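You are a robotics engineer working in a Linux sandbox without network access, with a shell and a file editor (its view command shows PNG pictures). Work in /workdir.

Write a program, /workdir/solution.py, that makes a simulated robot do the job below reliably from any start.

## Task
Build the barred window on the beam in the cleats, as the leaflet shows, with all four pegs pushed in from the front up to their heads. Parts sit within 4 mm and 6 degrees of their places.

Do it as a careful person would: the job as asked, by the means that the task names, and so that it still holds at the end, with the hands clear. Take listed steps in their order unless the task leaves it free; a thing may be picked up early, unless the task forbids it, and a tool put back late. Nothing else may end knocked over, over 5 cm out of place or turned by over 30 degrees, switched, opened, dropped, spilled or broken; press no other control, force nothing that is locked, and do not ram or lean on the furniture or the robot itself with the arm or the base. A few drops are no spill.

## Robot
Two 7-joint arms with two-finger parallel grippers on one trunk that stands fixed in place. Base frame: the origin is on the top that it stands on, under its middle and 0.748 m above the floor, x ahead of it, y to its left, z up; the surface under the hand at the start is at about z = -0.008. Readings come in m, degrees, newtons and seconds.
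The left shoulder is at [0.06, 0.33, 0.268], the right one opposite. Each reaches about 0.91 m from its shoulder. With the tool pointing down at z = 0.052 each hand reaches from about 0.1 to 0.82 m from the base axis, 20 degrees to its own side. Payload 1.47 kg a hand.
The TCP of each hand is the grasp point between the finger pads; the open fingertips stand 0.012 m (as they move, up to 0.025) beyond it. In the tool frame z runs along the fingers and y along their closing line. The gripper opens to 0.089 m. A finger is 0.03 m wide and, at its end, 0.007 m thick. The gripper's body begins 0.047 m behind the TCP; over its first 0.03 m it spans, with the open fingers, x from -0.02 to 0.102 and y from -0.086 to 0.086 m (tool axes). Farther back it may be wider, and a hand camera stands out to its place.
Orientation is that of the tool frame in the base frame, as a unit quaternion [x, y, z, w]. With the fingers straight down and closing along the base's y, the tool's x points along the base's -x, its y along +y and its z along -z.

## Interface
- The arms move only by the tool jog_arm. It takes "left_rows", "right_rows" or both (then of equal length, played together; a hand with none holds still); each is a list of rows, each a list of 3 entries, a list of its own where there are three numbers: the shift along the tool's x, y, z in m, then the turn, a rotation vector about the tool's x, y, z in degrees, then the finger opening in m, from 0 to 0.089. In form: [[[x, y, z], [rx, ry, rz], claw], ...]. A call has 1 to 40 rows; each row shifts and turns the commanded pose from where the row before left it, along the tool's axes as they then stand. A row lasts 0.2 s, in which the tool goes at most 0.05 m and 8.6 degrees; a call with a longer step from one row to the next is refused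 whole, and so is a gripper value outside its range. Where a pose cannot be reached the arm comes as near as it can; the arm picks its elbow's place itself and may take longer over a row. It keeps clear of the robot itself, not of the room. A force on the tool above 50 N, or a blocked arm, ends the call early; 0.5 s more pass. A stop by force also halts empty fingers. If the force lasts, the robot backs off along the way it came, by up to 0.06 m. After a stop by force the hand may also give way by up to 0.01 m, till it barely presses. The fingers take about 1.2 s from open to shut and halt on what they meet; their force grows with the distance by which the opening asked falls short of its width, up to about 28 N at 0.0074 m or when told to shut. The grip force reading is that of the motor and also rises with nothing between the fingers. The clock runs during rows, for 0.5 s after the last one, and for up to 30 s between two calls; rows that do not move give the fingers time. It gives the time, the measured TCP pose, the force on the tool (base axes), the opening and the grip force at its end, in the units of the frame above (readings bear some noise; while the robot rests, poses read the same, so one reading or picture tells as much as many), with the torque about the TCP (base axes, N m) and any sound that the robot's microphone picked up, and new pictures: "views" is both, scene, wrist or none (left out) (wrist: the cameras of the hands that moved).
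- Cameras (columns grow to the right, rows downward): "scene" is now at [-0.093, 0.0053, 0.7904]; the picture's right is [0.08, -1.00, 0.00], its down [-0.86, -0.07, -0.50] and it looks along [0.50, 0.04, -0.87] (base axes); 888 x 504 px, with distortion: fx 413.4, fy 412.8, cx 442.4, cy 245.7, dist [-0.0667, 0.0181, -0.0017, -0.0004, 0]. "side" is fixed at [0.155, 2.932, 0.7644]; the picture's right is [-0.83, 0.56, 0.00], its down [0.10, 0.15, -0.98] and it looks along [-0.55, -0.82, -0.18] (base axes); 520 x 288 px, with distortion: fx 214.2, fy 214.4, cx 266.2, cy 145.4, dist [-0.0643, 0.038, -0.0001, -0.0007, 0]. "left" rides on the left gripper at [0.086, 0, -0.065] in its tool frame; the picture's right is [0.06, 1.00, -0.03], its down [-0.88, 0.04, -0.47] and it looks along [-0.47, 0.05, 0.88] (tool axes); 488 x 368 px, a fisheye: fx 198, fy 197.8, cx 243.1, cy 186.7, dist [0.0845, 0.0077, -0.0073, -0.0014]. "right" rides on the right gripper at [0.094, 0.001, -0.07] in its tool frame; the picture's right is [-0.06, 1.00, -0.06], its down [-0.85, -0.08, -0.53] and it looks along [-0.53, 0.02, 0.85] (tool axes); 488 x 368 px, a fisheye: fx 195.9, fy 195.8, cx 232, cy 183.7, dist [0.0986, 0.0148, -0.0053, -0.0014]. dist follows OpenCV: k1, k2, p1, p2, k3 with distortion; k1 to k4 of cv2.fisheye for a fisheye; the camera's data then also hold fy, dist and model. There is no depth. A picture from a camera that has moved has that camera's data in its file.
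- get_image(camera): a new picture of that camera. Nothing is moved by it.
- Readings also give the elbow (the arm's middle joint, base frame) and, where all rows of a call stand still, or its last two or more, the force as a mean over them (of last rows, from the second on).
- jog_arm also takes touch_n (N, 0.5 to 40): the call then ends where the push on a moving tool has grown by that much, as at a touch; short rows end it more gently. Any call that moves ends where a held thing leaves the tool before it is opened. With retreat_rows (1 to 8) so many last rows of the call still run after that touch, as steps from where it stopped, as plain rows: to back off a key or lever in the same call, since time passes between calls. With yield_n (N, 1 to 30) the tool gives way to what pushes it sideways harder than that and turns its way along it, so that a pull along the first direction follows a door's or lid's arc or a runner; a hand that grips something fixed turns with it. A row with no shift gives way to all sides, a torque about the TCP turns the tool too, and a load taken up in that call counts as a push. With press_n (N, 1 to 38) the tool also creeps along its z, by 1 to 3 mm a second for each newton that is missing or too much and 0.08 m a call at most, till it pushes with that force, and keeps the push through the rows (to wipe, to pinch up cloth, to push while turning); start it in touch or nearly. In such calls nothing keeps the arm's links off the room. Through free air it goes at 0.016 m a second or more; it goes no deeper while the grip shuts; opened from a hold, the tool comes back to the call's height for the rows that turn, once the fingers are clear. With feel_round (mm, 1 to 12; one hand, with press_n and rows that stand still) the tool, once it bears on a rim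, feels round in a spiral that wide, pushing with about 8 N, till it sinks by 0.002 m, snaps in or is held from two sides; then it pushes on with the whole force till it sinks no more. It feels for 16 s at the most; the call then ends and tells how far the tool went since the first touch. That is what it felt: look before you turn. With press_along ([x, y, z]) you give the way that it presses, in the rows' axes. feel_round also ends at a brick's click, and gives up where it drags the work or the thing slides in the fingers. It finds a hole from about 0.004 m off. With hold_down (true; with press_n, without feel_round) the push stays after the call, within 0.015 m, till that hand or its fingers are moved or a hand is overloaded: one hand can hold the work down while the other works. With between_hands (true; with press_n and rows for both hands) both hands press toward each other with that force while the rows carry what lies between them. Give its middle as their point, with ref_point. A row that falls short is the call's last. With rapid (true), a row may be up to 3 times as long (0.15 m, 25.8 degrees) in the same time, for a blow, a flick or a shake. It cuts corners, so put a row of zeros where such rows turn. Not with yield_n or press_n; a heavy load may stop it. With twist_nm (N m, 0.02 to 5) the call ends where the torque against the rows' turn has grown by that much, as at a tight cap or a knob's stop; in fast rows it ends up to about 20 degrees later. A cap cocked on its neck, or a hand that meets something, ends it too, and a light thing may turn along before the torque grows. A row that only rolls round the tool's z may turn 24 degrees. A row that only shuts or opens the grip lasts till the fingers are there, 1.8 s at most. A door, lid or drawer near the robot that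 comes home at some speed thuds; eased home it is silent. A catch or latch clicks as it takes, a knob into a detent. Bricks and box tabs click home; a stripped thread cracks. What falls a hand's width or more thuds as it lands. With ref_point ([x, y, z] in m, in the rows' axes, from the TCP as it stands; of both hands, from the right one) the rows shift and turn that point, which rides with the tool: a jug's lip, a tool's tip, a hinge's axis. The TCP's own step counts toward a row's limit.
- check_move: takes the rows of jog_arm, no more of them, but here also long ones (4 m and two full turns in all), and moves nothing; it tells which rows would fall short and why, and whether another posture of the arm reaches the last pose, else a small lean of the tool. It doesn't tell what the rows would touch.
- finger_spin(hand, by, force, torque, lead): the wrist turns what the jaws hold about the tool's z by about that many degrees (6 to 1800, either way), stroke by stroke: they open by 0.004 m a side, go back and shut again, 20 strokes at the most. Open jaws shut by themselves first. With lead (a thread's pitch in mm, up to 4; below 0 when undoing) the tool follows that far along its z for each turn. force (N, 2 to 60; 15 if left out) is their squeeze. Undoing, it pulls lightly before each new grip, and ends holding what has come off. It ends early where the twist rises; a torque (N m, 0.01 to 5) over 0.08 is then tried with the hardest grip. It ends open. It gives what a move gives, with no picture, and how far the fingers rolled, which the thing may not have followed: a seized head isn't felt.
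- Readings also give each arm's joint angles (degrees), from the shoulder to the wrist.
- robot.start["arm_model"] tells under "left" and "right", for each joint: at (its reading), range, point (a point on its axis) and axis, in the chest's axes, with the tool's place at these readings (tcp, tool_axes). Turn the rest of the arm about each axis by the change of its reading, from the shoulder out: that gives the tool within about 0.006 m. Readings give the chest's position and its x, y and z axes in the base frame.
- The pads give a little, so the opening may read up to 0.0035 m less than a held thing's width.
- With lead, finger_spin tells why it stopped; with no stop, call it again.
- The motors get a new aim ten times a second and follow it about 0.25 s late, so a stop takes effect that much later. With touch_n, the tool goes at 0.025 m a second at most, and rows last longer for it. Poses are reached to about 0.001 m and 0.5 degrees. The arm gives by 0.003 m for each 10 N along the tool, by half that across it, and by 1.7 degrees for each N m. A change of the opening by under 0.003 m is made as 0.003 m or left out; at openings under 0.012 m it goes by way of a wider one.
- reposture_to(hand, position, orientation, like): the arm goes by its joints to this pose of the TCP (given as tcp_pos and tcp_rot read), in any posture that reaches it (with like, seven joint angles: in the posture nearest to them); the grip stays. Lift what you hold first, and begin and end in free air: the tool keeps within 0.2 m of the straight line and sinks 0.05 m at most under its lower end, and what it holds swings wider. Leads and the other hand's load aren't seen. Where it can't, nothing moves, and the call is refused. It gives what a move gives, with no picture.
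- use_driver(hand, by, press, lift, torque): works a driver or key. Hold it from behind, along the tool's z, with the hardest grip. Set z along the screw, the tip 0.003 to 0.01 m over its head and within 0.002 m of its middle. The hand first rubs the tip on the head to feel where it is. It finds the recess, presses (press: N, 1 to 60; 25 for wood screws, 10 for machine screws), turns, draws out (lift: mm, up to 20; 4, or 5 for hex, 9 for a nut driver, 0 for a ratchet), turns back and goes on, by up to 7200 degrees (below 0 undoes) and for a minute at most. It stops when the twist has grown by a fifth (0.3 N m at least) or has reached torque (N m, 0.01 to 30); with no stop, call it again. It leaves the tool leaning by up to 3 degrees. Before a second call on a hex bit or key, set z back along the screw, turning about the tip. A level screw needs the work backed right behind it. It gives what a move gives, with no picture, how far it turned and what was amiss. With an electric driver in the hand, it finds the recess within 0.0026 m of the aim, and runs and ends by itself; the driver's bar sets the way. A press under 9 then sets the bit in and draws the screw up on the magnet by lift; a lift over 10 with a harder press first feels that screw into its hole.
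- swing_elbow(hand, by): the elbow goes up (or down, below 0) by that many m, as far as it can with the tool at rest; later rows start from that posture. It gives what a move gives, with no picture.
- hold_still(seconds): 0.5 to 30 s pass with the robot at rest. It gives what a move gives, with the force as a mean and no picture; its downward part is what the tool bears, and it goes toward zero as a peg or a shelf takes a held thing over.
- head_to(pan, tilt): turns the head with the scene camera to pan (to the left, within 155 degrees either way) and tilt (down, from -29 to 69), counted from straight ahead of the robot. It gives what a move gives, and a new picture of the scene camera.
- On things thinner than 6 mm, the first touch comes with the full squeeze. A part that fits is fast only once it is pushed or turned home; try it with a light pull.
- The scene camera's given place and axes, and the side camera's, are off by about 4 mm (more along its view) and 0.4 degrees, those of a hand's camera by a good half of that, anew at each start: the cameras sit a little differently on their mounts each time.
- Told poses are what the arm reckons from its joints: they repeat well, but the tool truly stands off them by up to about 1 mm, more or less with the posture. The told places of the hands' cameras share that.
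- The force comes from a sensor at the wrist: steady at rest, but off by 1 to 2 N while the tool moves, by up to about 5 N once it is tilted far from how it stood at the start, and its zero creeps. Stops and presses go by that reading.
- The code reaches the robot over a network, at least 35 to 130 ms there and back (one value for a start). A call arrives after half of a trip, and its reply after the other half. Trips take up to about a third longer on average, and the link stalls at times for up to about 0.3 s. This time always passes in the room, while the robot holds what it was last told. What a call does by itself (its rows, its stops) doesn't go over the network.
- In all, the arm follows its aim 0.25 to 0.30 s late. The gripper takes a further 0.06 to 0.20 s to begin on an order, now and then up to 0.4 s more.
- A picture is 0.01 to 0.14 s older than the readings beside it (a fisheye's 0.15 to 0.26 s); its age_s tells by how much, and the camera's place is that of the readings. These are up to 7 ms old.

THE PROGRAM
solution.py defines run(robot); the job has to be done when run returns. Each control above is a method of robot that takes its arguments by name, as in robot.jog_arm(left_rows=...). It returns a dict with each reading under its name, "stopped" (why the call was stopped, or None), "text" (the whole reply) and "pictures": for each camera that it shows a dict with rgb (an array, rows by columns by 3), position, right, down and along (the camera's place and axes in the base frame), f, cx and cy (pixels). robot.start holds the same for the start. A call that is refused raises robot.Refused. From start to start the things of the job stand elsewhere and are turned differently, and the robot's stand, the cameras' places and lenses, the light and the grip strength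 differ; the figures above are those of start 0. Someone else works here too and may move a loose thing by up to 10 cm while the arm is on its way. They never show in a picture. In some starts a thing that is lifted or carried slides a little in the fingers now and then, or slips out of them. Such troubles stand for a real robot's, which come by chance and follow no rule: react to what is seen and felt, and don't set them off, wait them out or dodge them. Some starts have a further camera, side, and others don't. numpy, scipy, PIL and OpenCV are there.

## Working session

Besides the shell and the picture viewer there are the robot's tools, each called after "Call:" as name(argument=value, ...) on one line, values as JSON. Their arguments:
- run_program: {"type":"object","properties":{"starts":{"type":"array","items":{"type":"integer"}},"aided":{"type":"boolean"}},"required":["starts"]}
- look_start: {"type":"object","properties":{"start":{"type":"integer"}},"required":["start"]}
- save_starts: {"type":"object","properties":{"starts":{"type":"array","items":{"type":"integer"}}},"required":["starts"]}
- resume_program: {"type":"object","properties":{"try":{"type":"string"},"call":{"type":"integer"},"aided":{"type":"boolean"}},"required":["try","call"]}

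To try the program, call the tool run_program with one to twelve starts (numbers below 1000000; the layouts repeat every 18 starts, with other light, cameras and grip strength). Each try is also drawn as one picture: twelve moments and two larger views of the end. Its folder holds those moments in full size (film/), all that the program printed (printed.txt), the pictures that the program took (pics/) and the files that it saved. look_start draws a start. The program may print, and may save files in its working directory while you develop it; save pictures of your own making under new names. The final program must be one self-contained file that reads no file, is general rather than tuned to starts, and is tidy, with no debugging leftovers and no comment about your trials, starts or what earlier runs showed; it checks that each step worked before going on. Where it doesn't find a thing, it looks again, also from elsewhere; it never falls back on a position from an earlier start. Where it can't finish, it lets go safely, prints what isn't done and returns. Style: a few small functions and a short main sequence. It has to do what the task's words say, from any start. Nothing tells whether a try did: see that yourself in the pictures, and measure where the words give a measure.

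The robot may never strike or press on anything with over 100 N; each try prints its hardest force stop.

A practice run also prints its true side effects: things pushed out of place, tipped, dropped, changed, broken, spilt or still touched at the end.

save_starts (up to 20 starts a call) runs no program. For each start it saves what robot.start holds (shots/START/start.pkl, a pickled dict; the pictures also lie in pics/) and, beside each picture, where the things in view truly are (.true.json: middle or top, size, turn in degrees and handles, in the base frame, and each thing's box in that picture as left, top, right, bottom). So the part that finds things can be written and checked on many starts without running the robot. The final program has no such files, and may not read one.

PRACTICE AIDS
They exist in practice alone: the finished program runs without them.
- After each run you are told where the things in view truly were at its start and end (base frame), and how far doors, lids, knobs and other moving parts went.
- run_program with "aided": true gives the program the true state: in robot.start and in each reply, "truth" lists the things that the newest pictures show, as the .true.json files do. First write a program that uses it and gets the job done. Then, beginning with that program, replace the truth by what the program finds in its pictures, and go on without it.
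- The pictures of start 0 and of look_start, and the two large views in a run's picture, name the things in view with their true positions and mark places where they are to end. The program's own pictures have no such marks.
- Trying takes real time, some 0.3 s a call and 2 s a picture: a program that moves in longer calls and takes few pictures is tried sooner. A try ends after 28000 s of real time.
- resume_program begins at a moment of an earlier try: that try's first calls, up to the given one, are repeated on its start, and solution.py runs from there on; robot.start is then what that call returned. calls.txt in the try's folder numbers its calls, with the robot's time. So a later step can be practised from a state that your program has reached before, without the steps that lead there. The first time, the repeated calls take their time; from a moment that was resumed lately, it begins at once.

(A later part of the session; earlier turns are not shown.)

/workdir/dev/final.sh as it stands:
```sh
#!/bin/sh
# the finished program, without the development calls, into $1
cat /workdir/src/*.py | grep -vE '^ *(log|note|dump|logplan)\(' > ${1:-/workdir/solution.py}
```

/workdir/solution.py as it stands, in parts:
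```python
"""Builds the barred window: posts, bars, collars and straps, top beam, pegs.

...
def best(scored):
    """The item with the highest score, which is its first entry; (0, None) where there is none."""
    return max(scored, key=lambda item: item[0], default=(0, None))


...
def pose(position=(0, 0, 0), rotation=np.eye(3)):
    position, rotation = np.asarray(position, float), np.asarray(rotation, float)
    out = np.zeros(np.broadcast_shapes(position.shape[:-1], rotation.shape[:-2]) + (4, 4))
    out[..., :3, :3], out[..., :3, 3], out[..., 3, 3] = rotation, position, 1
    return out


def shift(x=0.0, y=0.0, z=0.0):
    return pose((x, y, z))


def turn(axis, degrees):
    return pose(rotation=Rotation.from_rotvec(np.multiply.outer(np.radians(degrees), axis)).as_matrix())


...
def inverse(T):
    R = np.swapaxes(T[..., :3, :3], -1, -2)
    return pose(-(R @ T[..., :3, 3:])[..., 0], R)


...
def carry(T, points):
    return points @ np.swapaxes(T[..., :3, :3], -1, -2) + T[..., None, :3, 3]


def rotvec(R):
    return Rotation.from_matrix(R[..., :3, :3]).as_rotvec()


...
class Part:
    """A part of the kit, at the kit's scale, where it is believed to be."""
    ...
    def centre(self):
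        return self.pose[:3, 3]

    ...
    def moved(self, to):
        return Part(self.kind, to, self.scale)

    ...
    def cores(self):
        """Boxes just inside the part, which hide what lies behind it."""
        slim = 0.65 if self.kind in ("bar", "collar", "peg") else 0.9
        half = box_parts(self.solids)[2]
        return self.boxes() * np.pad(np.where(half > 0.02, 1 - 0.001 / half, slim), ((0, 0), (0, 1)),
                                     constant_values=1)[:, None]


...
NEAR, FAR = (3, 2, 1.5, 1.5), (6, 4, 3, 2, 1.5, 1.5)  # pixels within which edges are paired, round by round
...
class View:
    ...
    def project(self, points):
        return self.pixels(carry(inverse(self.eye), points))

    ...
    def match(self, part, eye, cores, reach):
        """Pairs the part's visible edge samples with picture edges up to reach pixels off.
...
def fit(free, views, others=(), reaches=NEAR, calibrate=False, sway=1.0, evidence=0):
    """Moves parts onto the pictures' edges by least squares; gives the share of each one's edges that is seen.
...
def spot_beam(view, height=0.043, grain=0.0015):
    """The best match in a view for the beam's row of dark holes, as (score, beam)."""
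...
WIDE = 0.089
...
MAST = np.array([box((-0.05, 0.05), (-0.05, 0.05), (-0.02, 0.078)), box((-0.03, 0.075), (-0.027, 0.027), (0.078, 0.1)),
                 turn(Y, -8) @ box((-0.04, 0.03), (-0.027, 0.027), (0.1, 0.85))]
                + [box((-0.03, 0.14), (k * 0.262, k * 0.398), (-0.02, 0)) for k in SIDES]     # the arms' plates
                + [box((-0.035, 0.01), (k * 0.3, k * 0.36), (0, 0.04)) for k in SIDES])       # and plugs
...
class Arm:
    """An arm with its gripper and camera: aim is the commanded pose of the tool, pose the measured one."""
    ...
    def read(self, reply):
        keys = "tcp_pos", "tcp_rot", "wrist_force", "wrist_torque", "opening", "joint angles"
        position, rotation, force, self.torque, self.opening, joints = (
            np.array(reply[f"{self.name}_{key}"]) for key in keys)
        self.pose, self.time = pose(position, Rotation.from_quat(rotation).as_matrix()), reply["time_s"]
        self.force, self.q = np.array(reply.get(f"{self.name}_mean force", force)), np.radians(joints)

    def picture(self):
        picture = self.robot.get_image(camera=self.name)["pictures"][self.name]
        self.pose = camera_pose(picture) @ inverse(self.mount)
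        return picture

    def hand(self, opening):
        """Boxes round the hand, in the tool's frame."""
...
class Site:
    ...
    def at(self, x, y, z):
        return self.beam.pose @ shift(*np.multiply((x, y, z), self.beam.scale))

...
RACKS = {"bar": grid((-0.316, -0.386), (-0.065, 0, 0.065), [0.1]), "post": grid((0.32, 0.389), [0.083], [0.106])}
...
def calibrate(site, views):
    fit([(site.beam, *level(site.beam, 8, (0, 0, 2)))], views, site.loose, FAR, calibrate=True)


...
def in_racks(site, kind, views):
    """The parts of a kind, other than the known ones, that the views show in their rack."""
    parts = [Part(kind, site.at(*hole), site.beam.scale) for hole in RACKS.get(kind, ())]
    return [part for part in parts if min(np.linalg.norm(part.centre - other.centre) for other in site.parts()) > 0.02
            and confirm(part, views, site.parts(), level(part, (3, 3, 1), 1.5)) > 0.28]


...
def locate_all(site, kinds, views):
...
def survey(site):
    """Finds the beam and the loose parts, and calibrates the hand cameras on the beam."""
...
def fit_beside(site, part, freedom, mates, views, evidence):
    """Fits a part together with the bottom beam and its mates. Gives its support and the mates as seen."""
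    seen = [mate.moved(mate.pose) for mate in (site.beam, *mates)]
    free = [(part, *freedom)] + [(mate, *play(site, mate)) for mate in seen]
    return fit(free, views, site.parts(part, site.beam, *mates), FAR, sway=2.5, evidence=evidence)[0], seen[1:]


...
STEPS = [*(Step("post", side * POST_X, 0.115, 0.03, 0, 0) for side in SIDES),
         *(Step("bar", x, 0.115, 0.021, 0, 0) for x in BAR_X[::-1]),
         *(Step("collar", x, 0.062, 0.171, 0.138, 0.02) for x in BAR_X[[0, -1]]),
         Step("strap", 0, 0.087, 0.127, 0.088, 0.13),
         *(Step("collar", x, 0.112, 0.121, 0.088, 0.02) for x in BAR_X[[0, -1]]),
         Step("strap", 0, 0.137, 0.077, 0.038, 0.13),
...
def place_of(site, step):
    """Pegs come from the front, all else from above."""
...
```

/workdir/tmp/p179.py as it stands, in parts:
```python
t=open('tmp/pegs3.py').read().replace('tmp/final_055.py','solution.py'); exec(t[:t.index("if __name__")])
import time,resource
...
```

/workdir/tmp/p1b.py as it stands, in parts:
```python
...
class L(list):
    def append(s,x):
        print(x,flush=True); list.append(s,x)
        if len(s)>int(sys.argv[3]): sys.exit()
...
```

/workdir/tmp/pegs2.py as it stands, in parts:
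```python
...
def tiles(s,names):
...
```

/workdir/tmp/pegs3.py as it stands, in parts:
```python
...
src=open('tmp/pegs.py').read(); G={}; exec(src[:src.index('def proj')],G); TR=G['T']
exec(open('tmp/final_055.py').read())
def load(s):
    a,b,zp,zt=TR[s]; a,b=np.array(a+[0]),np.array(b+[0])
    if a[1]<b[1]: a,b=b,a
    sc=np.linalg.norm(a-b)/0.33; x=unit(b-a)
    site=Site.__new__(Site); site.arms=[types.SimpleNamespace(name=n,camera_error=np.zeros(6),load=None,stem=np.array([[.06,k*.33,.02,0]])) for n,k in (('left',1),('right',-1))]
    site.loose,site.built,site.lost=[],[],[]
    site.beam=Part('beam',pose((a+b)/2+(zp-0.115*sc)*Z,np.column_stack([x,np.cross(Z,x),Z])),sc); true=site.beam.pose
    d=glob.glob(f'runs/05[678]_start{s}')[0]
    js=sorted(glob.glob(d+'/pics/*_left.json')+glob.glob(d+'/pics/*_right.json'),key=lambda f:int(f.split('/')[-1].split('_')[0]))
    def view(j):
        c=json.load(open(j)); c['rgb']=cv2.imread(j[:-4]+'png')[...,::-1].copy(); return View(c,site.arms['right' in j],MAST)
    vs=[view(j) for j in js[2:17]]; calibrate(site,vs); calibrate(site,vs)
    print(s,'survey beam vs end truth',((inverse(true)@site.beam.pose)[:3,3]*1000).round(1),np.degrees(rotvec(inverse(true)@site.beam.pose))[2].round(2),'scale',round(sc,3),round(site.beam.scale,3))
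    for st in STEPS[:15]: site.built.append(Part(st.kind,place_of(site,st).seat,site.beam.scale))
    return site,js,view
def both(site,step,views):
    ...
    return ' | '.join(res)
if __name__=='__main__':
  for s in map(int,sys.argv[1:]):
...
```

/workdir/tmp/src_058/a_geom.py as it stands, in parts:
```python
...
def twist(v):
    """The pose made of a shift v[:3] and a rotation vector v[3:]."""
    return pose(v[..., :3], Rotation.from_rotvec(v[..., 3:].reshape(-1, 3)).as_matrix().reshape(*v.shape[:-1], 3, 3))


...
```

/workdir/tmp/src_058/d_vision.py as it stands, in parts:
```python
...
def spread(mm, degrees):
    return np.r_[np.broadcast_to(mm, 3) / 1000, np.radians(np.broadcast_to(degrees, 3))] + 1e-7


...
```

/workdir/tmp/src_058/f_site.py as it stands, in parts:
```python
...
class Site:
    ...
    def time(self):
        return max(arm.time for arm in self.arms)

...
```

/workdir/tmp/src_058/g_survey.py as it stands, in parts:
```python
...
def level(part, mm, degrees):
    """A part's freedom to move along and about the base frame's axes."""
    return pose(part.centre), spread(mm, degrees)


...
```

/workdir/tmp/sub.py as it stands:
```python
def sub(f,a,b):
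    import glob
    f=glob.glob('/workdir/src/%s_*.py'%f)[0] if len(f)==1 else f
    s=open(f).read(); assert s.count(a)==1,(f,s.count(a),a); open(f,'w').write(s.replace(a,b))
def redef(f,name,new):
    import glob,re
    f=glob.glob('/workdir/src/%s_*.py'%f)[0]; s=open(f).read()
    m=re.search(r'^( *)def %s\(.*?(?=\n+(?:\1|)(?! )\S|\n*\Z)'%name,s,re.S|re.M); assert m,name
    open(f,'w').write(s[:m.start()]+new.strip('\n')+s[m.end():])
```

View /workdir/tmp/m.png

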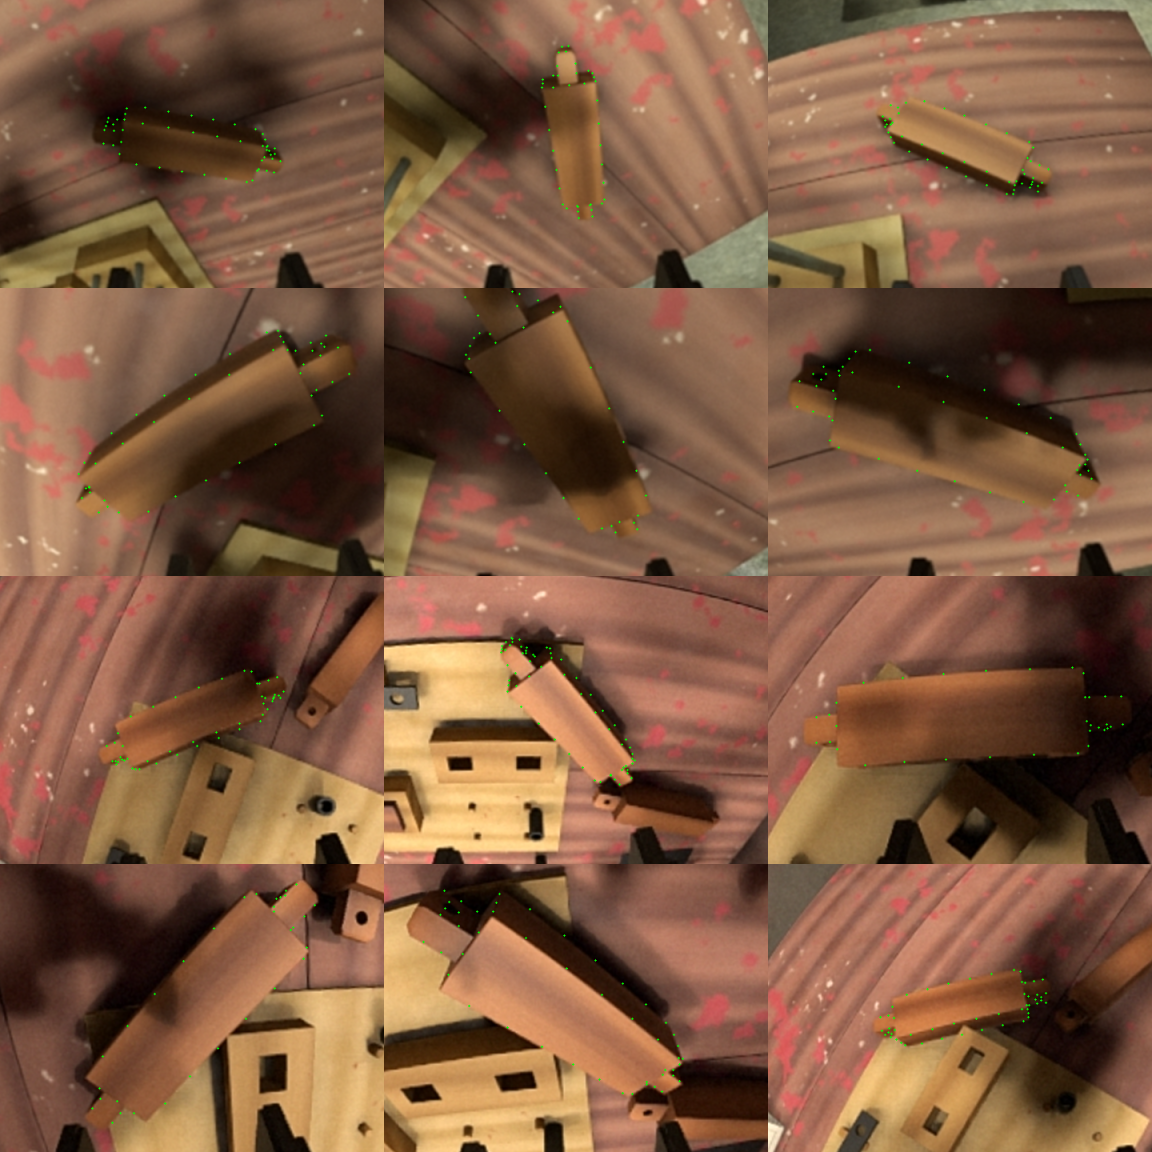

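View /workdir/tmp/m2.png

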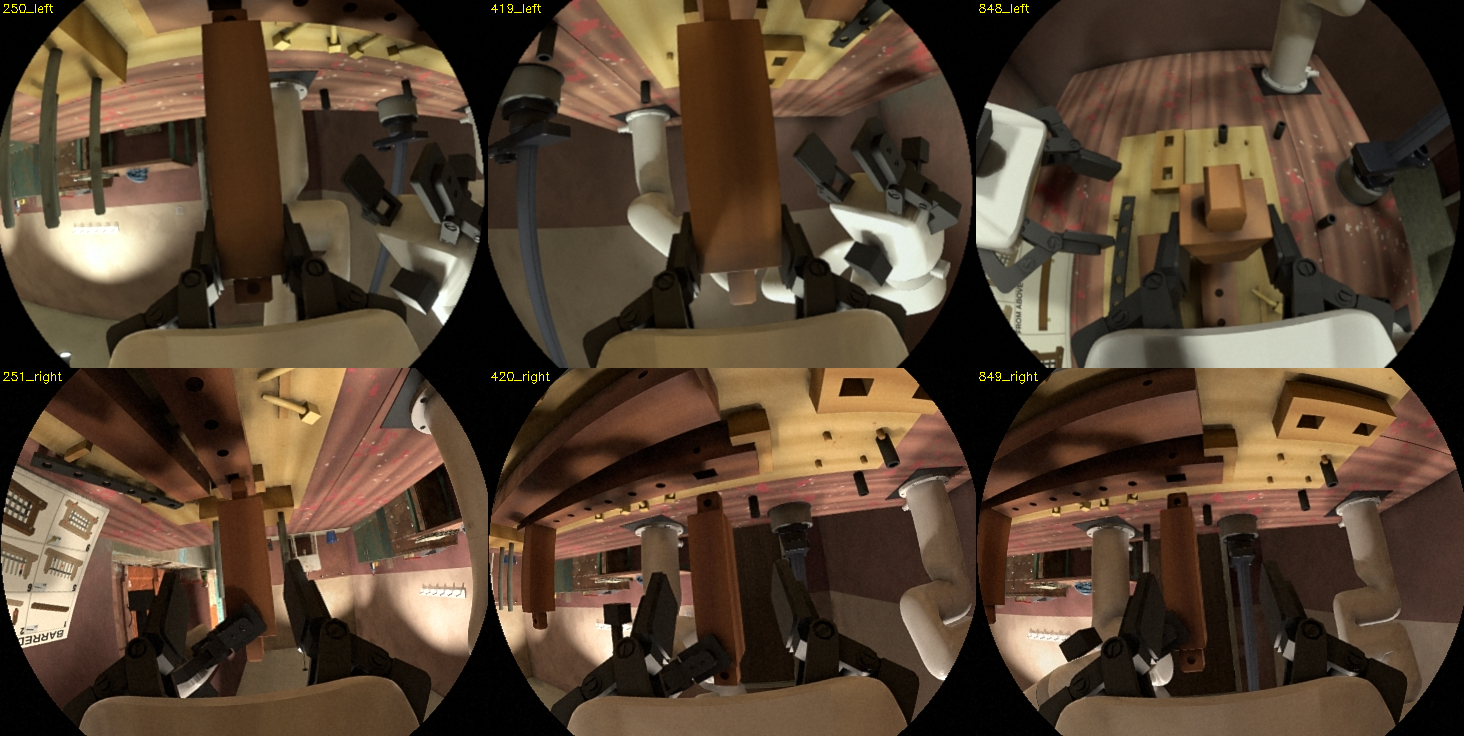

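```bash
cd /workdir && sed -n 14,34p src/g_survey.py; ls runs/058_start179/pics/*.png | sed 's/.*\///' | sort -n | head -24 | tr '\n' ' '; cat > tmp/cal.py <<'EOF'
t=open('tmp/pegs3.py').read().replace('tmp/final_055.py','solution.py'); exec(t[:t.index("if __name__")])
site,js,view=load(179); good=site.beam.moved(site.beam.pose); ge=[a.camera_error for a in site.arms]
num=lambda f:f.split('/')[-1][:-5]
def say(tag,b): print(tag,((inverse(good.pose)@b.pose)[:3,3]*1000).round(1),np.degrees(rotvec(inverse(good.pose)@b.pose))[2].round(2),round(b.scale/good.scale,3),[((a.camera_error-g)*1000).round(0).tolist() for a,g in zip(site.arms,ge)] if 'cal' in tag else '')
vs=[view(j) for j in js[:20]]
for j,v in list(zip(js,vs))[2:5]:
    for a in site.arms: a.camera_error=np.zeros(6)
    sc,b=spot_beam(v)
    if b is None: continue
    say(f'{num(j)} spot {sc:.2f}',b); site.beam=b
    for k,use in enumerate((vs[3:11],vs[3:19],vs[3:19],vs[3:19])):
        sup=fit([(site.beam, *level(site.beam, 8, (0, 0, 2)))], use, [], FAR, calibrate=True); say(f'   cal{k} {sup[0]:.2f}',site.beam)
EOF
timeout 100 python tmp/cal.py
```

```text
def level(part, mm, degrees):
    """A part's freedom to move along and about the base frame's axes."""
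    return pose(part.centre), spread(mm, degrees)


def find_beam(site):
    views = [site.view(arm) for arm in site.arms]
    for y in (0.15, -0.15, 0.35, -0.35, 0, None):
        score, beam = best(map(spot_beam, views))
        if score > 0.45 and fit([(beam, *level(beam, 8, (0, 0, 2)))], views, (), (5, 4, 3, 2, 1.5), True)[0] > 0.55:
            site.beam = beam
            return
        if y is not None:
            views += look_at(site, site.nearer((0, y)), np.array([0.33, y, 0]), 0.4, (0.2, 0, -1))
    raise Trouble("the bottom beam was not found")


def overview(site):
    """Views of the whole bench."""
000_left.png 000_right.png 000_scene.png 000_side.png 001_left.png 002_right.png 005_right.png 012_left.png 017_left.png 023_left.png 030_left.png 033_right.png 037_right.png 042_right.png 047_right.png 057_left.png 060_left.png 067_left.png 074_left.png 085_right.png 091_right.png 095_right.png 103_right.png 110_right.png 179 survey beam vs end truth [ 0.4 -0.3  0.5] -0.23 scale 0.933 0.934
001_left spot 0.40 [ 2.2  2.3 -1.6] -1.07 0.998 
   cal0 0.80 [ 0.1 -0.1  7.4] -0.11 1.0 [[0.0, 4.0, -5.0, -1.0, -1.0, 2.0], [0.0, 1.0, -8.0, 5.0, -0.0, 2.0]]
   cal1 0.88 [-0.1 -0.2 -0.4] 0.01 1.0 [[-0.0, -0.0, 0.0, -0.0, 1.0, 0.0], [0.0, 0.0, 0.0, 1.0, 0.0, -1.0]]
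   cal2 0.88 [-0.1 -0.2 -0.5] 0.01 1.0 [[-0.0, -0.0, 0.0, -0.0, 1.0, 0.0], [0.0, 0.0, 0.0, 1.0, 0.0, -1.0]]
   cal3 0.88 [-0.1 -0.2 -0.5] 0.01 1.0 [[-0.0, -0.0, 0.0, -0.0, 1.0, 0.0], [0.0, 0.0, 0.0, 1.0, 0.0, -1.0]]
002_right spot 0.60 [-0.9 -5.5 -1.8] -0.18 1.005 
   cal0 0.78 [ 0.9 -3.4  1. ] 0.02 0.997 [[-2.0, 3.0, 1.0, -1.0, 1.0, 1.0], [0.0, -2.0, -1.0, 4.0, -1.0, -1.0]]
   cal1 0.88 [-0.1 -0.2 -0.5] 0.01 1.0 [[-0.0, -0.0, 0.0, -0.0, 1.0, 0.0], [0.0, 0.0, 0.0, 1.0, 0.0, -1.0]]
   cal2 0.88 [-0.1 -0.2 -0.5] 0.01 1.0 [[-0.0, -0.0, 0.0, -0.0, 1.0, 0.0], [0.0, 0.0, 0.0, 1.0, 0.0, -1.0]]
   cal3 0.88 [-0.1 -0.2 -0.5] 0.01 1.0 [[-0.0, -0.0, 0.0, -0.0, 1.0, 0.0], [0.0, 0.0, 0.0, 1.0, 0.0, -1.0]]
005_right spot 0.60 [-4.7 -5.1 -2.1] -0.57 1.013 
   cal0 0.78 [ 0.9 -3.5  1. ] 0.02 0.997 [[-2.0, 3.0, 1.0, -1.0, 1.0, 1.0], [0.0, -2.0, -1.0, 4.0, -1.0, -1.0]]
   cal1 0.88 [-0.1 -0.2 -0.5] 0.01 1.0 [[-0.0, -0.0, 0.0, -0.0, 1.0, 0.0], [0.0, 0.0, 0.0, 1.0, 0.0, -1.0]]
   cal2 0.88 [-0.1 -0.2 -0.5] 0.01 1.0 [[-0.0, -0.0, 0.0, -0.0, 1.0, 0.0], [0.0, 0.0, 0.0, 1.0, 0.0, -1.0]]
   cal3 0.88 [-0.1 -0.2 -0.5] 0.01 1.0 [[-0.0, -0.0, 0.0, -0.0, 1.0, 0.0], [0.0, 0.0, 0.0, 1.0, 0.0, -1.0]]
```

```bash
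cd /workdir && cat > tmp/cal2.py <<'EOF'
t=open('tmp/pegs3.py').read().replace('tmp/final_055.py','solution.py'); exec(t[:t.index("if __name__")])
site,js,view0=load(179); good=site.beam.moved(site.beam.pose); ge=[a.camera_error for a in site.arms]
def say(tag,b): print(tag,((inverse(good.pose)@b.pose)[:3,3]*1000).round(1),np.degrees(rotvec(inverse(good.pose)@b.pose))[2].round(2),round(b.scale/good.scale,3),[((a.camera_error-g)*1000).round(0).tolist() for a,g in zip(site.arms,ge)],flush=True)
mount=pose((0.09,0,-0.067),np.column_stack([(0,1,0),(-0.866,0,-0.5),(-0.5,0,0.866)]))
def view(j):
    v=view0(j); v.hands=np.vstack([MAST,v.told@inverse(mount)@Arm.hand(types.SimpleNamespace(mount=mount),WIDE)]); return v
site.built=[]; site.doubted=[]
for a in site.arms: a.column=MAST; a.camera_error=np.zeros(6)
vs=[view(j) for j in js[2:21]]
for n in (2,3):
    score,beam=best(map(spot_beam,vs[:n])); say(f'spot {score:.2f}',beam)
    s=fit([(beam, *level(beam, 8, (0, 0, 2)))], vs[:n], (), (5, 4, 3, 2, 1.5), True)[0]; say(f'find {s:.2f}',beam)
site.beam=beam; views=vs[3:11]
cal=lambda:fit([(site.beam, *level(site.beam, 8, (0, 0, 2)))], views, site.loose, FAR, calibrate=True)[0]
say(f'cal {cal():.2f}',beam)
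for kind in RACKS: site.loose += in_racks(site, kind, views)
locate_all(site, ("top beam",), views); print([p.kind for p in site.loose]); views=vs[3:]
for _ in range(4): say(f'cal {cal():.2f}',beam)
EOF
timeout 100 python tmp/cal2.py
```

```text
179 survey beam vs end truth [ 0.4 -0.3  0.5] -0.23 scale 0.933 0.934
spot 0.60 [-0.9 -5.5 -1.8] -0.18 1.005 [[0.0, 2.0, 1.0, -3.0, 0.0, 3.0], [-1.0, -2.0, -3.0, 6.0, -2.0, 2.0]]
find 0.60 [ 0.7 -7.2 -0.4] -0.21 1.003 [[1.0, 4.0, 1.0, -5.0, 3.0, -3.0], [-2.0, -3.0, -3.0, 8.0, -2.0, 4.0]]
spot 0.60 [-0.8 -7.7 -1.8] -0.6 1.005 [[1.0, 4.0, 1.0, -5.0, 3.0, -3.0], [-2.0, -3.0, -3.0, 8.0, -2.0, 4.0]]
find 0.69 [ 0.6 -5.  -1.5] -0.16 1.002 [[0.0, 4.0, 2.0, -6.0, 5.0, -3.0], [-1.0, -3.0, -2.0, 5.0, -3.0, 2.0]]
cal 0.75 [ 0.8 -2.8 -1.1] 0.16 0.999 [[-2.0, 2.0, 2.0, -1.0, 3.0, -1.0], [-1.0, -1.0, 1.0, 3.0, 0.0, -3.0]]
['bar', 'bar', 'bar', 'bar', 'bar', 'bar', 'top beam']
cal 0.88 [-0.4 -0.3  0.5] 0.01 1.0 [[-0.0, 0.0, -0.0, -0.0, 1.0, 0.0], [0.0, 1.0, -0.0, 2.0, 1.0, -1.0]]
cal 0.88 [-0.4 -0.3  0.5] 0.0 1.0 [[-0.0, 0.0, -0.0, -0.0, 1.0, 0.0], [0.0, 1.0, -0.0, 2.0, 1.0, -1.0]]
cal 0.88 [-0.4 -0.3  0.5] 0.0 1.0 [[-0.0, 0.0, -0.0, -0.0, 1.0, 0.0], [0.0, 1.0, -0.0, 2.0, 1.0, -1.0]]
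cal 0.88 [-0.4 -0.3  0.5] 0.01 1.0 [[-0.0, 0.0, -0.0, -0.0, 1.0, 0.0], [0.0, 1.0, -0.0, 2.0, 1.0, -1.0]]
```

```bash
cd /workdir && grep -n "^FORCES\|^TORQUES\|SLACK =\|SLACK,.*=" src/*.py; cat > tmp/tip.py <<'EOF'
t=open('tmp/pegs3.py').read().replace('tmp/final_055.py','solution.py'); exec(t[:t.index("if __name__")])
site,js,view0=load(179); site.built=[]
mount=pose((0.09,0,-0.067),np.column_stack([(0,1,0),(-0.866,0,-0.5),(-0.5,0,0.866)]))
num=lambda f:int(f.split('/')[-1].split('_')[0]); tiles=[]
for n in (246,250,415,419,472,475,514,517,579,582,621,624,842,845,848,886,889,928,931,973,1015):
    vs=[view0(j) for j in js if num(j) in (n,n+1)]
    for v in vs: v.hands=np.vstack([MAST]+[w.told@inverse(mount)@Arm.hand(types.SimpleNamespace(mount=mount),o) for w,o in zip(vs,(0.047,WIDE))])
    place=place_of(site,STEPS[int(n>300)])
    def trial(a):
        g=Part('post',place.seat@shift(a[0],a[1],place.entry+a[2])@turn(Y,a[3]),site.beam.scale)
        return fit_beside(site,g,level(g,4,3),(),vs,0)[0],g
    s,g=best(map(trial,[(0,0,0.008,0),(0,0,0.032,0)]+[(x,0,z,r) for x in (-.004,.004) for z in (.008,.03) for r in (-2,2)]))
    rel=inverse(place.seat)@g.pose
    print(n,round(s,2),'tip',(carry(rel,np.array([[0,0,-0.105*g.scale]]))[0]*1000+(0,0,75*g.scale)).round(1),'rot',np.degrees(rotvec(rel)).round(1))
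    if n in (419,582,848):
        for v in vs:
            uv=v.project(place.mouth[None]+0.02*Z)[0][0]; k=3.0; M=np.array([[k,0,240-k*uv[0]],[0,k,180-k*uv[1]]])
            im=cv2.warpAffine(v.picture['rgb'][...,::-1],M,(480,360),flags=cv2.INTER_CUBIC); im=(255*(im/255)**0.6).astype(np.uint8)
            for p in (g,site.beam):
                for q in v.project(v.match(p,v.eye,np.vstack([g.cores(),site.beam.cores()]),1)[0])[0]: cv2.circle(im,tuple((M@np.r_[q,1]).round().astype(int)),1,(0,255,0),-1)
            tiles.append(im)
cv2.imwrite('tmp/m.png',np.vstack([np.hstack(tiles[::2]),np.hstack(tiles[1::2])]))
EOF
timeout 120 python tmp/tip.py
```

```text
src/h_plan.py:21:FORCES = {"post": 15, "bar": 7, "collar": 7, "strap": 9, "top beam": 15, "peg": 15}  # with which parts are fitted in
src/h_plan.py:22:TORQUES = {"strap": 0.18, "top beam": 0.25}  # beyond these, long parts tilt in the fingers and jam
src/h_plan.py:23:LET_GO, SLACK = 0.008, 0.004
179 survey beam vs end truth [ 0.4 -0.3  0.5] -0.23 scale 0.933 0.934
246 0.41 tip [ 0.9 -2.1 29.7] rot [-2.3  0.1 -0.3]
250 0.36 tip [1.1 0.2 5.4] rot [-0.2  0.   1.7]
415 0.63 tip [ 2.2 -8.  32.4] rot [-1.1  0.3 -1.4]
419 0.34 tip [2.  4.  7.3] rot [ 0.9  0.8 -3. ]
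472 0.37 tip [-2.2  0.8 29.2] rot [-1.2  1.9 -0.6]
475 0.4 tip [3.6 3.5 9.4] rot [-0.2  0.1 -1.2]
514 0.39 tip [-2.2 -6.8 36.6] rot [-3.2  1.6 -3.4]
517 0.37 tip [ 2.8 -0.7  9.8] rot [ 0.1  0.4 -4.4]
579 0.29 tip [ 1.6 -0.8 36.1] rot [-0.4 -0.3 -4. ]
582 0.29 tip [ 2.2 -0.4 32. ] rot [-1.5  0.4  0.3]
621 0.34 tip [ 1.4  3.3 34. ] rot [ 0.3 -2.2 -2.7]
624 0.35 tip [-1.9 11.6  9. ] rot [4.  0.7 0.8]
842 0.41 tip [ 9.6  3.6 28.8] rot [ 0.6 -0.1  0.2]
845 0.46 tip [ 0.  -5.7  6. ] rot [-1.   0.6  1.2]
848 0.4 tip [5.3 4.8 7.1] rot [ 0.8 -0.3  1.6]
886 0.38 tip [ 2.2 -1.1  5.5] rot [-1.   1.6  1.4]
889 0.41 tip [4.1 2.1 7. ] rot [ 0.7 -0.6 -0.3]
928 0.34 tip [-4.9 -6.8 31.3] rot [-1.8  3.3 -1.2]
931 0.38 tip [ 0.1 -2.2  6.8] rot [-0.4 -0.5 -0.3]
973 0.39 tip [-2.1 -4.6  4.5] rot [-1.2 -0.2  0.2]
1015 0.4 tip [-1.   6.7 29.3] rot [ 2.   0.1 -1.1]
```

View /workdir/tmp/m.png

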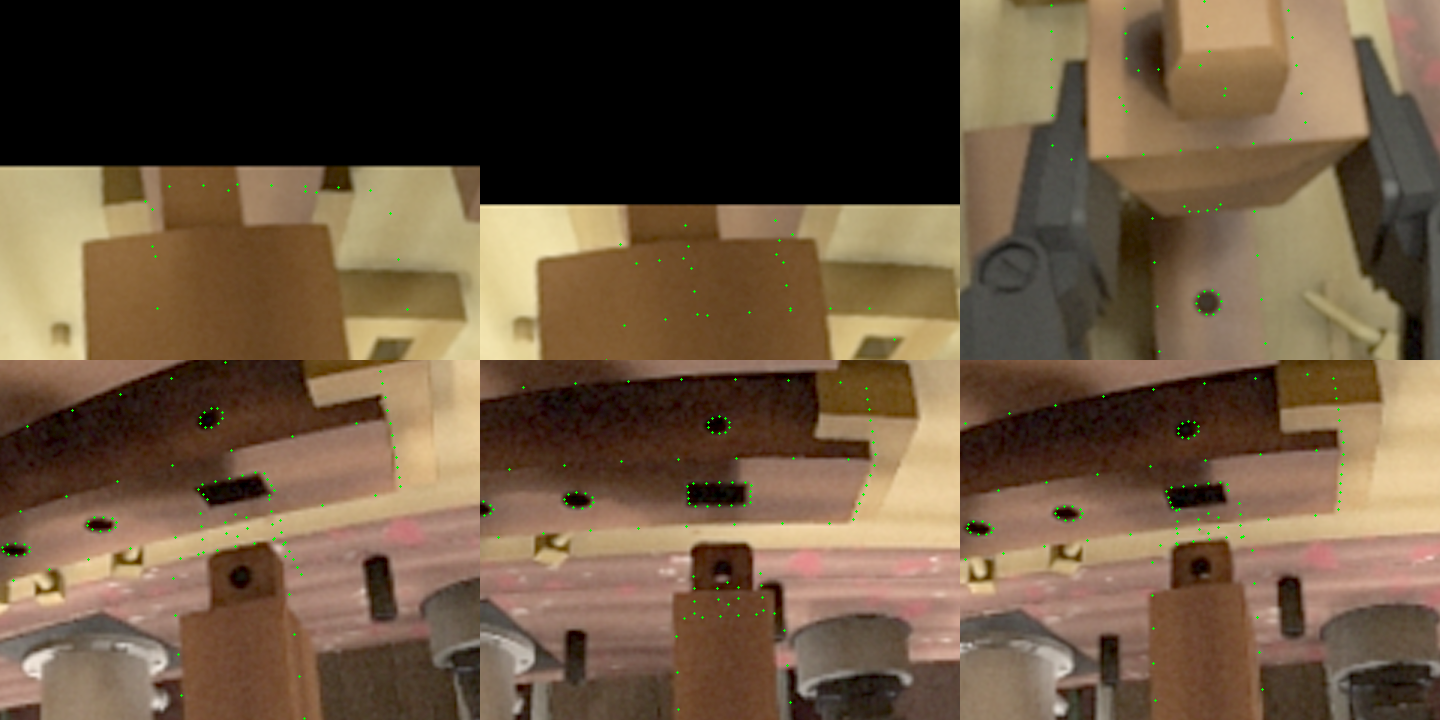

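```bash
cd /workdir && cat > tmp/cal3.py <<'EOF'
t=open('tmp/cal2.py').read(); exec(t[:t.index("for n in (2,3)")])
import time
rng=np.random.default_rng(int(sys.argv[1])); t0=time.time()
while time.time()-t0<25:
    b=good.moved(good.pose@shift(-1,-5,-2)@twist(rng.normal(0,1,6)*spread(3,(0,0,0.6)))); 
    for a in site.arms: a.camera_error=np.zeros(6)
    s=fit([(b, *level(b, 8, (0, 0, 2)))], vs[:3], (), (5, 4, 3, 2, 1.5), True)[0]
    if s<0.55: continue
    c=lambda v:fit([(b, *level(b, 8, (0, 0, 2)))], v, [], FAR, calibrate=True)[0]
    s1=c(vs[3:11]); s2=c(vs[3:])
    if s2<0.86:
        say(f'\n{s:.2f} {s1:.2f} {s2:.2f}',b); say(f'    again {c(vs[3:]):.2f}',b)
    else: print('ok',end=' ')
EOF
sed -i 's/for n in (246,250.*/for n in (250,419,582,848,1015):/; s/\[(0,0,0.008,0),(0,0,0.032,0)\]+.*/[(x,y,z,0) for x in (-.003,.004) for y in (-.012,-.006,0) for z in (.008,.016)]))/' tmp/tip.py
timeout 60 python tmp/cal3.py 1 > tmp/p1.txt 2>&1 & timeout 60 python tmp/tip.py > tmp/p2.txt 2>&1; wait; cat tmp/p1.txt; echo; cat tmp/p2.txt
```

```text
179 survey beam vs end truth [ 0.4 -0.3  0.5] -0.23 scale 0.933 0.934

179 survey beam vs end truth [ 0.4 -0.3  0.5] -0.23 scale 0.933 0.934
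250 0.82 tip [ 2.4 -7.1  7.1] rot [-0.4 -0.1  0.1]
419 0.89 tip [ -0.5 -10.5  19.4] rot [-0.1 -0.1 -0.4]
582 0.85 tip [  1.6 -11.4  17.7] rot [ 0.1 -0.7 -0.3]
848 0.83 tip [ 1.  -8.6 18.3] rot [-0.6  0.5  0.4]
1015 0.85 tip [ -2.6 -13.3  16.7] rot [-0.2  0.1 -0.3]
```

```bash
cd /workdir && sed -i 's/shift(-1,-5,-2)/shift(-.001,-.006,-.001)/; s/t0<25/t0<20/' tmp/cal3.py; timeout 50 python tmp/cal3.py 1 > tmp/p1.txt 2>&1 & timeout 50 python tmp/cal3.py 2 > tmp/p2.txt 2>&1; wait; cat tmp/p1.txt tmp/p2.txt | cut -c1-170
```

```text
179 survey beam vs end truth [ 0.4 -0.3  0.5] -0.23 scale 0.933 0.934
ok ok ok ok ok ok ok ok ok ok ok ok ok ok ok ok ok ok ok ok 
0.57 0.56 0.51 [ 6.7 -7.8  9.8] 0.49 0.981 [[6.0, 5.0, -0.0, -8.0, 6.0, -6.0], [0.0, -5.0, -6.0, 3.0, -5.0, -10.0]]
    again 0.51 [ 6.7 -7.8 10. ] 0.5 0.981 [[6.0, 5.0, -0.0, -8.0, 6.0, -6.0], [0.0, -5.0, -7.0, 3.0, -5.0, -10.0]]
ok ok 
0.68 0.68 0.83 [-0.3 -0.9  1. ] 0.15 0.999 [[-1.0, 1.0, -0.0, -0.0, 3.0, -2.0], [1.0, 1.0, -1.0, 2.0, 1.0, -3.0]]
    again 0.88 [-0.4 -0.3  0.5] 0.01 1.0 [[-0.0, 0.0, -0.0, -0.0, 1.0, 0.0], [0.0, 1.0, -0.0, 2.0, 1.0, -1.0]]
ok ok 
0.67 0.68 0.83 [-0.3 -0.9  1. ] 0.15 0.999 [[-1.0, 1.0, -0.0, -0.0, 3.0, -2.0], [1.0, 1.0, -1.0, 2.0, 1.0, -3.0]]
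    again 0.88 [-0.4 -0.3  0.5] 0.01 1.0 [[-0.0, 0.0, -0.0, -0.0, 1.0, 0.0], [0.0, 1.0, -1.0, 2.0, 1.0, -1.0]]
ok ok ok ok ok ok ok ok ok ok ok ok ok ok ok ok ok 
0.67 0.70 0.83 [-0.3 -0.9  1. ] 0.14 0.999 [[-1.0, 1.0, -0.0, -0.0, 3.0, -2.0], [1.0, 1.0, -1.0, 2.0, 1.0, -3.0]]
    again 0.88 [-0.4 -0.3  0.5] 0.01 1.0 [[-0.0, 0.0, -0.0, -0.0, 1.0, 0.0], [0.0, 1.0, -0.0, 2.0, 1.0, -1.0]]
ok ok 
0.67 0.69 0.83 [-0.3 -0.8  1. ] 0.13 0.999 [[-1.0, 1.0, -0.0, -0.0, 3.0, -2.0], [1.0, 1.0, -1.0, 2.0, 1.0, -3.0]]
    again 0.88 [-0.4 -0.3  0.5] 0.01 1.0 [[-0.0, 0.0, -0.0, -0.0, 1.0, 0.0], [0.0, 1.0, -1.0, 2.0, 1.0, -1.0]]
ok ok ok ok ok 
0.68 0.68 0.83 [-0.3 -0.9  1. ] 0.15 0.999 [[-1.0, 1.0, -0.0, -0.0, 3.0, -2.0], [1.0, 1.0, -1.0, 2.0, 1.0, -3.0]]
    again 0.88 [-0.4 -0.3  0.5] 0.01 1.0 [[-0.0, 0.0, -0.0, -0.0, 1.0, 0.0], [0.0, 1.0, -0.0, 2.0, 1.0, -1.0]]
ok 179 survey beam vs end truth [ 0.4 -0.3  0.5] -0.23 scale 0.933 0.934
ok ok ok ok ok ok ok 
0.68 0.68 0.83 [-0.3 -0.9  1. ] 0.15 0.999 [[-1.0, 1.0, -0.0, -0.0, 3.0, -2.0], [1.0, 1.0, -1.0, 2.0, 1.0, -3.0]]
    again 0.88 [-0.4 -0.3  0.5] 0.01 1.0 [[-0.0, 0.0, -0.0, -0.0, 1.0, 0.0], [0.0, 1.0, -1.0, 2.0, 1.0, -1.0]]
ok ok ok ok ok ok ok ok ok ok ok ok ok ok ok ok ok ok ok ok ok ok ok ok ok ok ok ok ok ok ok ok 
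0.67 0.68 0.83 [-0.3 -0.9  1. ] 0.15 0.999 [[-1.0, 1.0, -0.0, -0.0, 3.0, -2.0], [1.0, 1.0, -1.0, 2.0, 1.0, -3.0]]
    again 0.88 [-0.4 -0.3  0.5] 0.01 1.0 [[-0.0, 0.0, -0.0, -0.0, 1.0, 0.0], [0.0, 1.0, -0.0, 2.0, 1.0, -1.0]]
ok ok ok ok ok ok ok ok ok ok ok ok 
0.68 0.68 0.83 [-0.3 -0.9  1. ] 0.15 0.999 [[-1.0, 1.0, -0.0, -0.0, 3.0, -2.0], [1.0, 1.0, -1.0, 2.0, 1.0, -3.0]]
    again 0.88 [-0.4 -0.3  0.5] 0.01 1.0 [[-0.0, 0.0, -0.0, -0.0, 1.0, 0.0], [0.0, 1.0, -0.0, 2.0, 1.0, -1.0]]
ok ok ok ok 
```

```bash
cd /workdir && python - <<'EOF'
exec(open('/workdir/tmp/sub.py').read())
redef('g','calibrate','''def calibrate(site, views):
    """Fits the beam together with the hand cameras' mounting errors, from several guesses, and keeps the best fit."""
    def trial(at, errors):
        beam = site.beam.moved(at)
        for arm, error in zip(site.arms, errors):
            arm.camera_error = error
        for _ in range(2):
            support = fit([(beam, *level(beam, 8, (0, 0, 2)))], views, site.loose, FAR, calibrate=True)[0]
        return support, beam, [arm.camera_error for arm in site.arms]

    fits = [trial(site.beam.pose, [arm.camera_error for arm in site.arms])]
    fits += [trial(site.at(0, y, z), np.zeros((2, 6))) for y, z in product((0, -0.007, 0.007), repeat=2)]
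    _, site.beam, errors = best(fits)
    for arm, error in zip(site.arms, errors):
        arm.camera_error = error
''')
EOF
dev/final.sh; diff tmp/final_058.py solution.py; grep -n "^def best(" -A4 solution.py; grep -n "def moved" -A3 solution.py
cat > tmp/cal4.py <<'EOF'
t=open('tmp/pegs3.py').read().replace('tmp/final_055.py','solution.py').replace("vs=[view(j) for j in js[2:17]]; calibrate(site,vs); calibrate(site,vs)","return site,js,view"); exec(t[:t.index("if __name__")])
import time
mount=pose((0.09,0,-0.067),np.column_stack([(0,1,0),(-0.866,0,-0.5),(-0.5,0,0.866)]))
for s in map(int,sys.argv[1:]):
    site,js,view0=load(abs(s)); true=site.beam.moved(site.beam.pose); vs=[view0(j) for j in js[2:21]]
    for v in vs: v.hands=np.vstack([MAST,v.told@inverse(mount)@Arm.hand(types.SimpleNamespace(mount=mount),WIDE)])
    off=lambda b:'%s %.3f'%(((inverse(true.pose)@b.pose)[:3,3]*1000).round(1),b.scale/true.scale)
    c=lambda b,v:fit([(b,*level(b,8,(0,0,2)))],v,[],FAR,calibrate=True)[0]
    if s<0:
        c(true,vs[3:]); c(true,vs[3:]); b=Part('beam',true.pose@shift(.0067,-.0078,.0098)@turn(Z,.49),true.scale*.981)
        for a,e in zip(site.arms,([6,5,0,-8,6,-6],[0,-5,-6,3,-5,-10])): a.camera_error=a.camera_error+np.array(e)/1000
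        print('wrong start: old %.2f'%c(b,vs[3:]),off(b),end=' | '); site.beam=b; calibrate(site,vs[3:]); print('new',off(site.beam),flush=True); continue
    for n in range(2,7):
        score,b=best(map(spot_beam,vs[:n]))
        if score>0.45 and fit([(b,*level(b,8,(0,0,2)))],vs[:n],(),(5,4,3,2,1.5),True)[0]>0.55: break
    site.beam=b.moved(b.pose); es=[a.camera_error for a in site.arms]
    c(b,vs[n:n+8]); so=c(b,vs[n:n+16])
    for a,e in zip(site.arms,es): a.camera_error=e
    t0=time.time(); calibrate(site,vs[n:n+8]); mid=off(site.beam); calibrate(site,vs[n:n+16]); t1=time.time()-t0
    print(s,'old %.2f'%so,off(b),'| new',mid,'->',off(site.beam),'%.2f'%c(site.beam,vs[n:n+16]),'%.1fs'%t1,flush=True)
EOF
timeout 100 python tmp/cal4.py -179 179 172 173 174 175 176 177 178 180 181 182 183 > tmp/p1.txt 2>&1 & timeout 100 python tmp/cal4.py 160 161 162 163 164 165 166 167 168 169 170 171 > tmp/p2.txt 2>&1; wait; cat tmp/p1.txt tmp/p2.txt
```

```text
1160c1160,1173
<     fit([(site.beam, *level(site.beam, 8, (0, 0, 2)))], views, site.loose, FAR, calibrate=True)
---
>     """Fits the beam together with the hand cameras' mounting errors, from several guesses, and keeps the best fit."""
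>     def trial(at, errors):
>         beam = site.beam.moved(at)
>         for arm, error in zip(site.arms, errors):
>             arm.camera_error = error
>         for _ in range(2):
>             support = fit([(beam, *level(beam, 8, (0, 0, 2)))], views, site.loose, FAR, calibrate=True)[0]
>         return support, beam, [arm.camera_error for arm in site.arms]
> 
>     fits = [trial(site.beam.pose, [arm.camera_error for arm in site.arms])]
>     fits += [trial(site.at(0, y, z), np.zeros((2, 6))) for y, z in product((0, -0.007, 0.007), repeat=2)]
>     _, site.beam, errors = best(fits)
>     for arm, error in zip(site.arms, errors):
>         arm.camera_error = error
37:def best(scored):
38-    """The item with the highest score, which is its first entry; (0, None) where there is none."""
39-    return max(scored, key=lambda item: item[0], default=(0, None))
40-
41-
403:    def moved(self, to):
404-        return Part(self.kind, to, self.scale)
405-
406-    def boxes(self):
wrong start: old 0.51 [ 6.6 -7.5  9.6] 0.983 | new [ 0.  -0.   0.1] 1.000
179 old 0.60 [ 3.1 -6.9  6.9] 0.990 | new [ 0.1 -0.4  1.1] 1.001 -> [ 0.1 -0.6  0.7] 1.001 0.88 6.0s
172 old 0.89 [-0.4 -1.8 -0.5] 1.001 | new [-0.5 -1.8 -1.3] 1.001 -> [-0.4 -1.8 -0.6] 1.001 0.89 5.1s
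173 old 0.87 [-0.1 -1.   0.3] 1.000 | new [-0.1 -0.8  0.8] 1.000 -> [-0.1 -1.   0.3] 1.000 0.87 5.7s
174 old 0.86 [-0.2 -1.2 -0.6] 1.002 | new [-0.1 -1.  -2.1] 1.003 -> [-0.2 -1.2 -0.6] 1.002 0.86 4.8s
175 old 0.92 [-0.1 -3.2 -0.6] 0.998 | new [-0.4 -3.  -0.6] 0.998 -> [-0.1 -3.2 -0.5] 0.998 0.92 4.8s
176 old 0.82 [ 0.1 -0.5 -1. ] 1.000 | new [ 0.  -0.6 -1.2] 1.000 -> [ 0.1 -0.5 -1. ] 1.000 0.82 5.8s
177 old 0.93 [-0.7 -3.  -0.5] 1.000 | new [-0.2 -2.6 -1.8] 1.001 -> [-0.7 -3.  -0.4] 1.000 0.93 5.5s
178 old 0.86 [-0.4 -2.8  0.1] 1.004 | new [-0.1 -3.  -1.1] 1.005 -> [-0.4 -2.8  0.2] 1.004 0.86 5.3s
180 old 0.88 [ 0.6 -2.3 -0.9] 1.002 | new [ 0.6 -2.5 -2.5] 1.003 -> [ 0.6 -2.3 -0.8] 1.002 0.88 5.0s
181 old 0.89 [-0.7 -2.3 -1.2] 1.001 | new [-0.4 -2.1 -0.8] 1.001 -> [-0.7 -2.3 -1.2] 1.002 0.89 5.0s
182 old 0.86 [-0.4 -3.1 -0.2] 1.001 | new [-0.3 -3.  -0.7] 1.001 -> [-0.4 -3.1 -0.2] 1.001 0.86 5.6s
183 old 0.87 [-0.1 -1.4 -0.7] 1.001 | new [-0.1 -0.3 -2.4] 1.004 -> [-0.1 -1.4 -0.7] 1.001 0.87 5.1s
160 old 0.86 [-1.4 -3.7  0. ] 1.000 | new [-1.3 -3.9 -1.7] 1.002 -> [-1.4 -3.7  0. ] 1.000 0.86 5.5s
161 old 0.91 [ 0.4 -2.6  1.1] 1.002 | new [ 0.8 -2.7  0.1] 1.002 -> [ 0.4 -2.6  1.1] 1.002 0.91 5.7s
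162 old 0.89 [ 0.  -0.9 -0.8] 1.002 | new [ 0.2 -0.7 -0.5] 1.002 -> [ 0.  -0.9 -0.8] 1.002 0.89 5.7s
163 old 0.81 [-0.1 -0.7 -1.5] 1.004 | new [-1.  -3.3 -1.8] 1.004 -> [-0.7 -3.4 -1.2] 1.003 0.86 5.2s
164 old 0.88 [-0.2 -1.3  0.1] 1.002 | new [-0.1 -1.2  0.2] 1.001 -> [-0.2 -1.3  0.1] 1.002 0.88 5.5s
165 old 0.88 [ 0.3 -1.9 -0.5] 1.001 | new [ 0.4 -2.  -1.1] 1.001 -> [ 0.3 -1.9 -0.5] 1.001 0.89 5.3s
166 old 0.89 [-0.3 -5.2 -0.3] 1.003 | new [-0.5 -4.9  0.5] 1.004 -> [-0.3 -5.2 -0.3] 1.003 0.89 5.5s
167 old 0.90 [-0.3 -1.2  0.5] 1.000 | new [-0.5 -1.   1.3] 1.000 -> [-0.3 -1.2  0.5] 1.000 0.90 5.9s
168 old 0.88 [-0.4 -5.8  0.7] 1.000 | new [-0.5 -6.   0.2] 1.000 -> [-0.4 -5.8  0.7] 1.000 0.88 5.5s
169 old 0.87 [-0.5 -1.   0.5] 1.000 | new [-0.7 -1.   0.8] 1.000 -> [-0.5 -1.   0.5] 1.000 0.87 4.9s
170 old 0.87 [ 0.3 -2.  -0.4] 1.002 | new [ 0.6 -1.6  0.2] 1.002 -> [ 0.3 -2.  -0.4] 1.002 0.87 5.8s
171 old 0.89 [-0.7 -7.  -0.3] 1.002 | new [-0.5 -7.   0.6] 1.002 -> [-0.7 -7.  -0.3] 1.003 0.89 5.6s
```

```bash
cd /workdir && cat > tmp/cal5.py <<'EOF'
t=open('tmp/cal4.py').read(); exec(t[:t.index("for s in map")])
site,js,view0=load(int(sys.argv[1])); true=site.beam; feed=iter(js[2:])
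def nxt(*a):
    v=view0(next(feed)); v.hands=np.vstack([MAST,v.told@inverse(mount)@Arm.hand(types.SimpleNamespace(mount=mount),WIDE)]); return v
site.beam,site.doubted,site.view=None,[],nxt
for a in site.arms: a.column=MAST
look_at=lambda *a:[nxt()]; make_room=lambda *a:None
survey(site)
print(sys.argv[1],((inverse(true.pose)@site.beam.pose)[:3,3]*1000).round(1),dict(Counter(p.kind for p in site.loose)),'to look for:',[p.kind for p in site.lost],[p.centre.round(3).tolist() for p in site.loose if p.kind=='post'])
EOF
timeout 80 python tmp/cal5.py 179 > tmp/p1.txt 2>&1 & timeout 80 python tmp/cal5.py 174 > tmp/p2.txt 2>&1; wait; cat tmp/p1.txt tmp/p2.txt; python -m py_compile solution.py && echo compiles; awk 'length>120' solution.py | wc -l; grep -nE "[^.a-z_](log|dump|note|logplan|open)\(" solution.py; cp solution.py tmp/final_059.py
```

```text
179 [-0.  -0.6  1.1] {'bar': 6, 'top beam': 1, 'post': 2, 'strap': 2, 'collar': 4, 'peg': 4} to look for: [] [[0.272, -0.296, 0.021], [0.412, -0.175, 0.023]]
174 [-0.  -1.1 -0.6] {'bar': 6, 'top beam': 1, 'post': 2, 'strap': 2, 'collar': 4, 'peg': 4} to look for: [] [[0.562, -0.29, 0.016], [0.424, -0.197, 0.102]]
compiles
0
```

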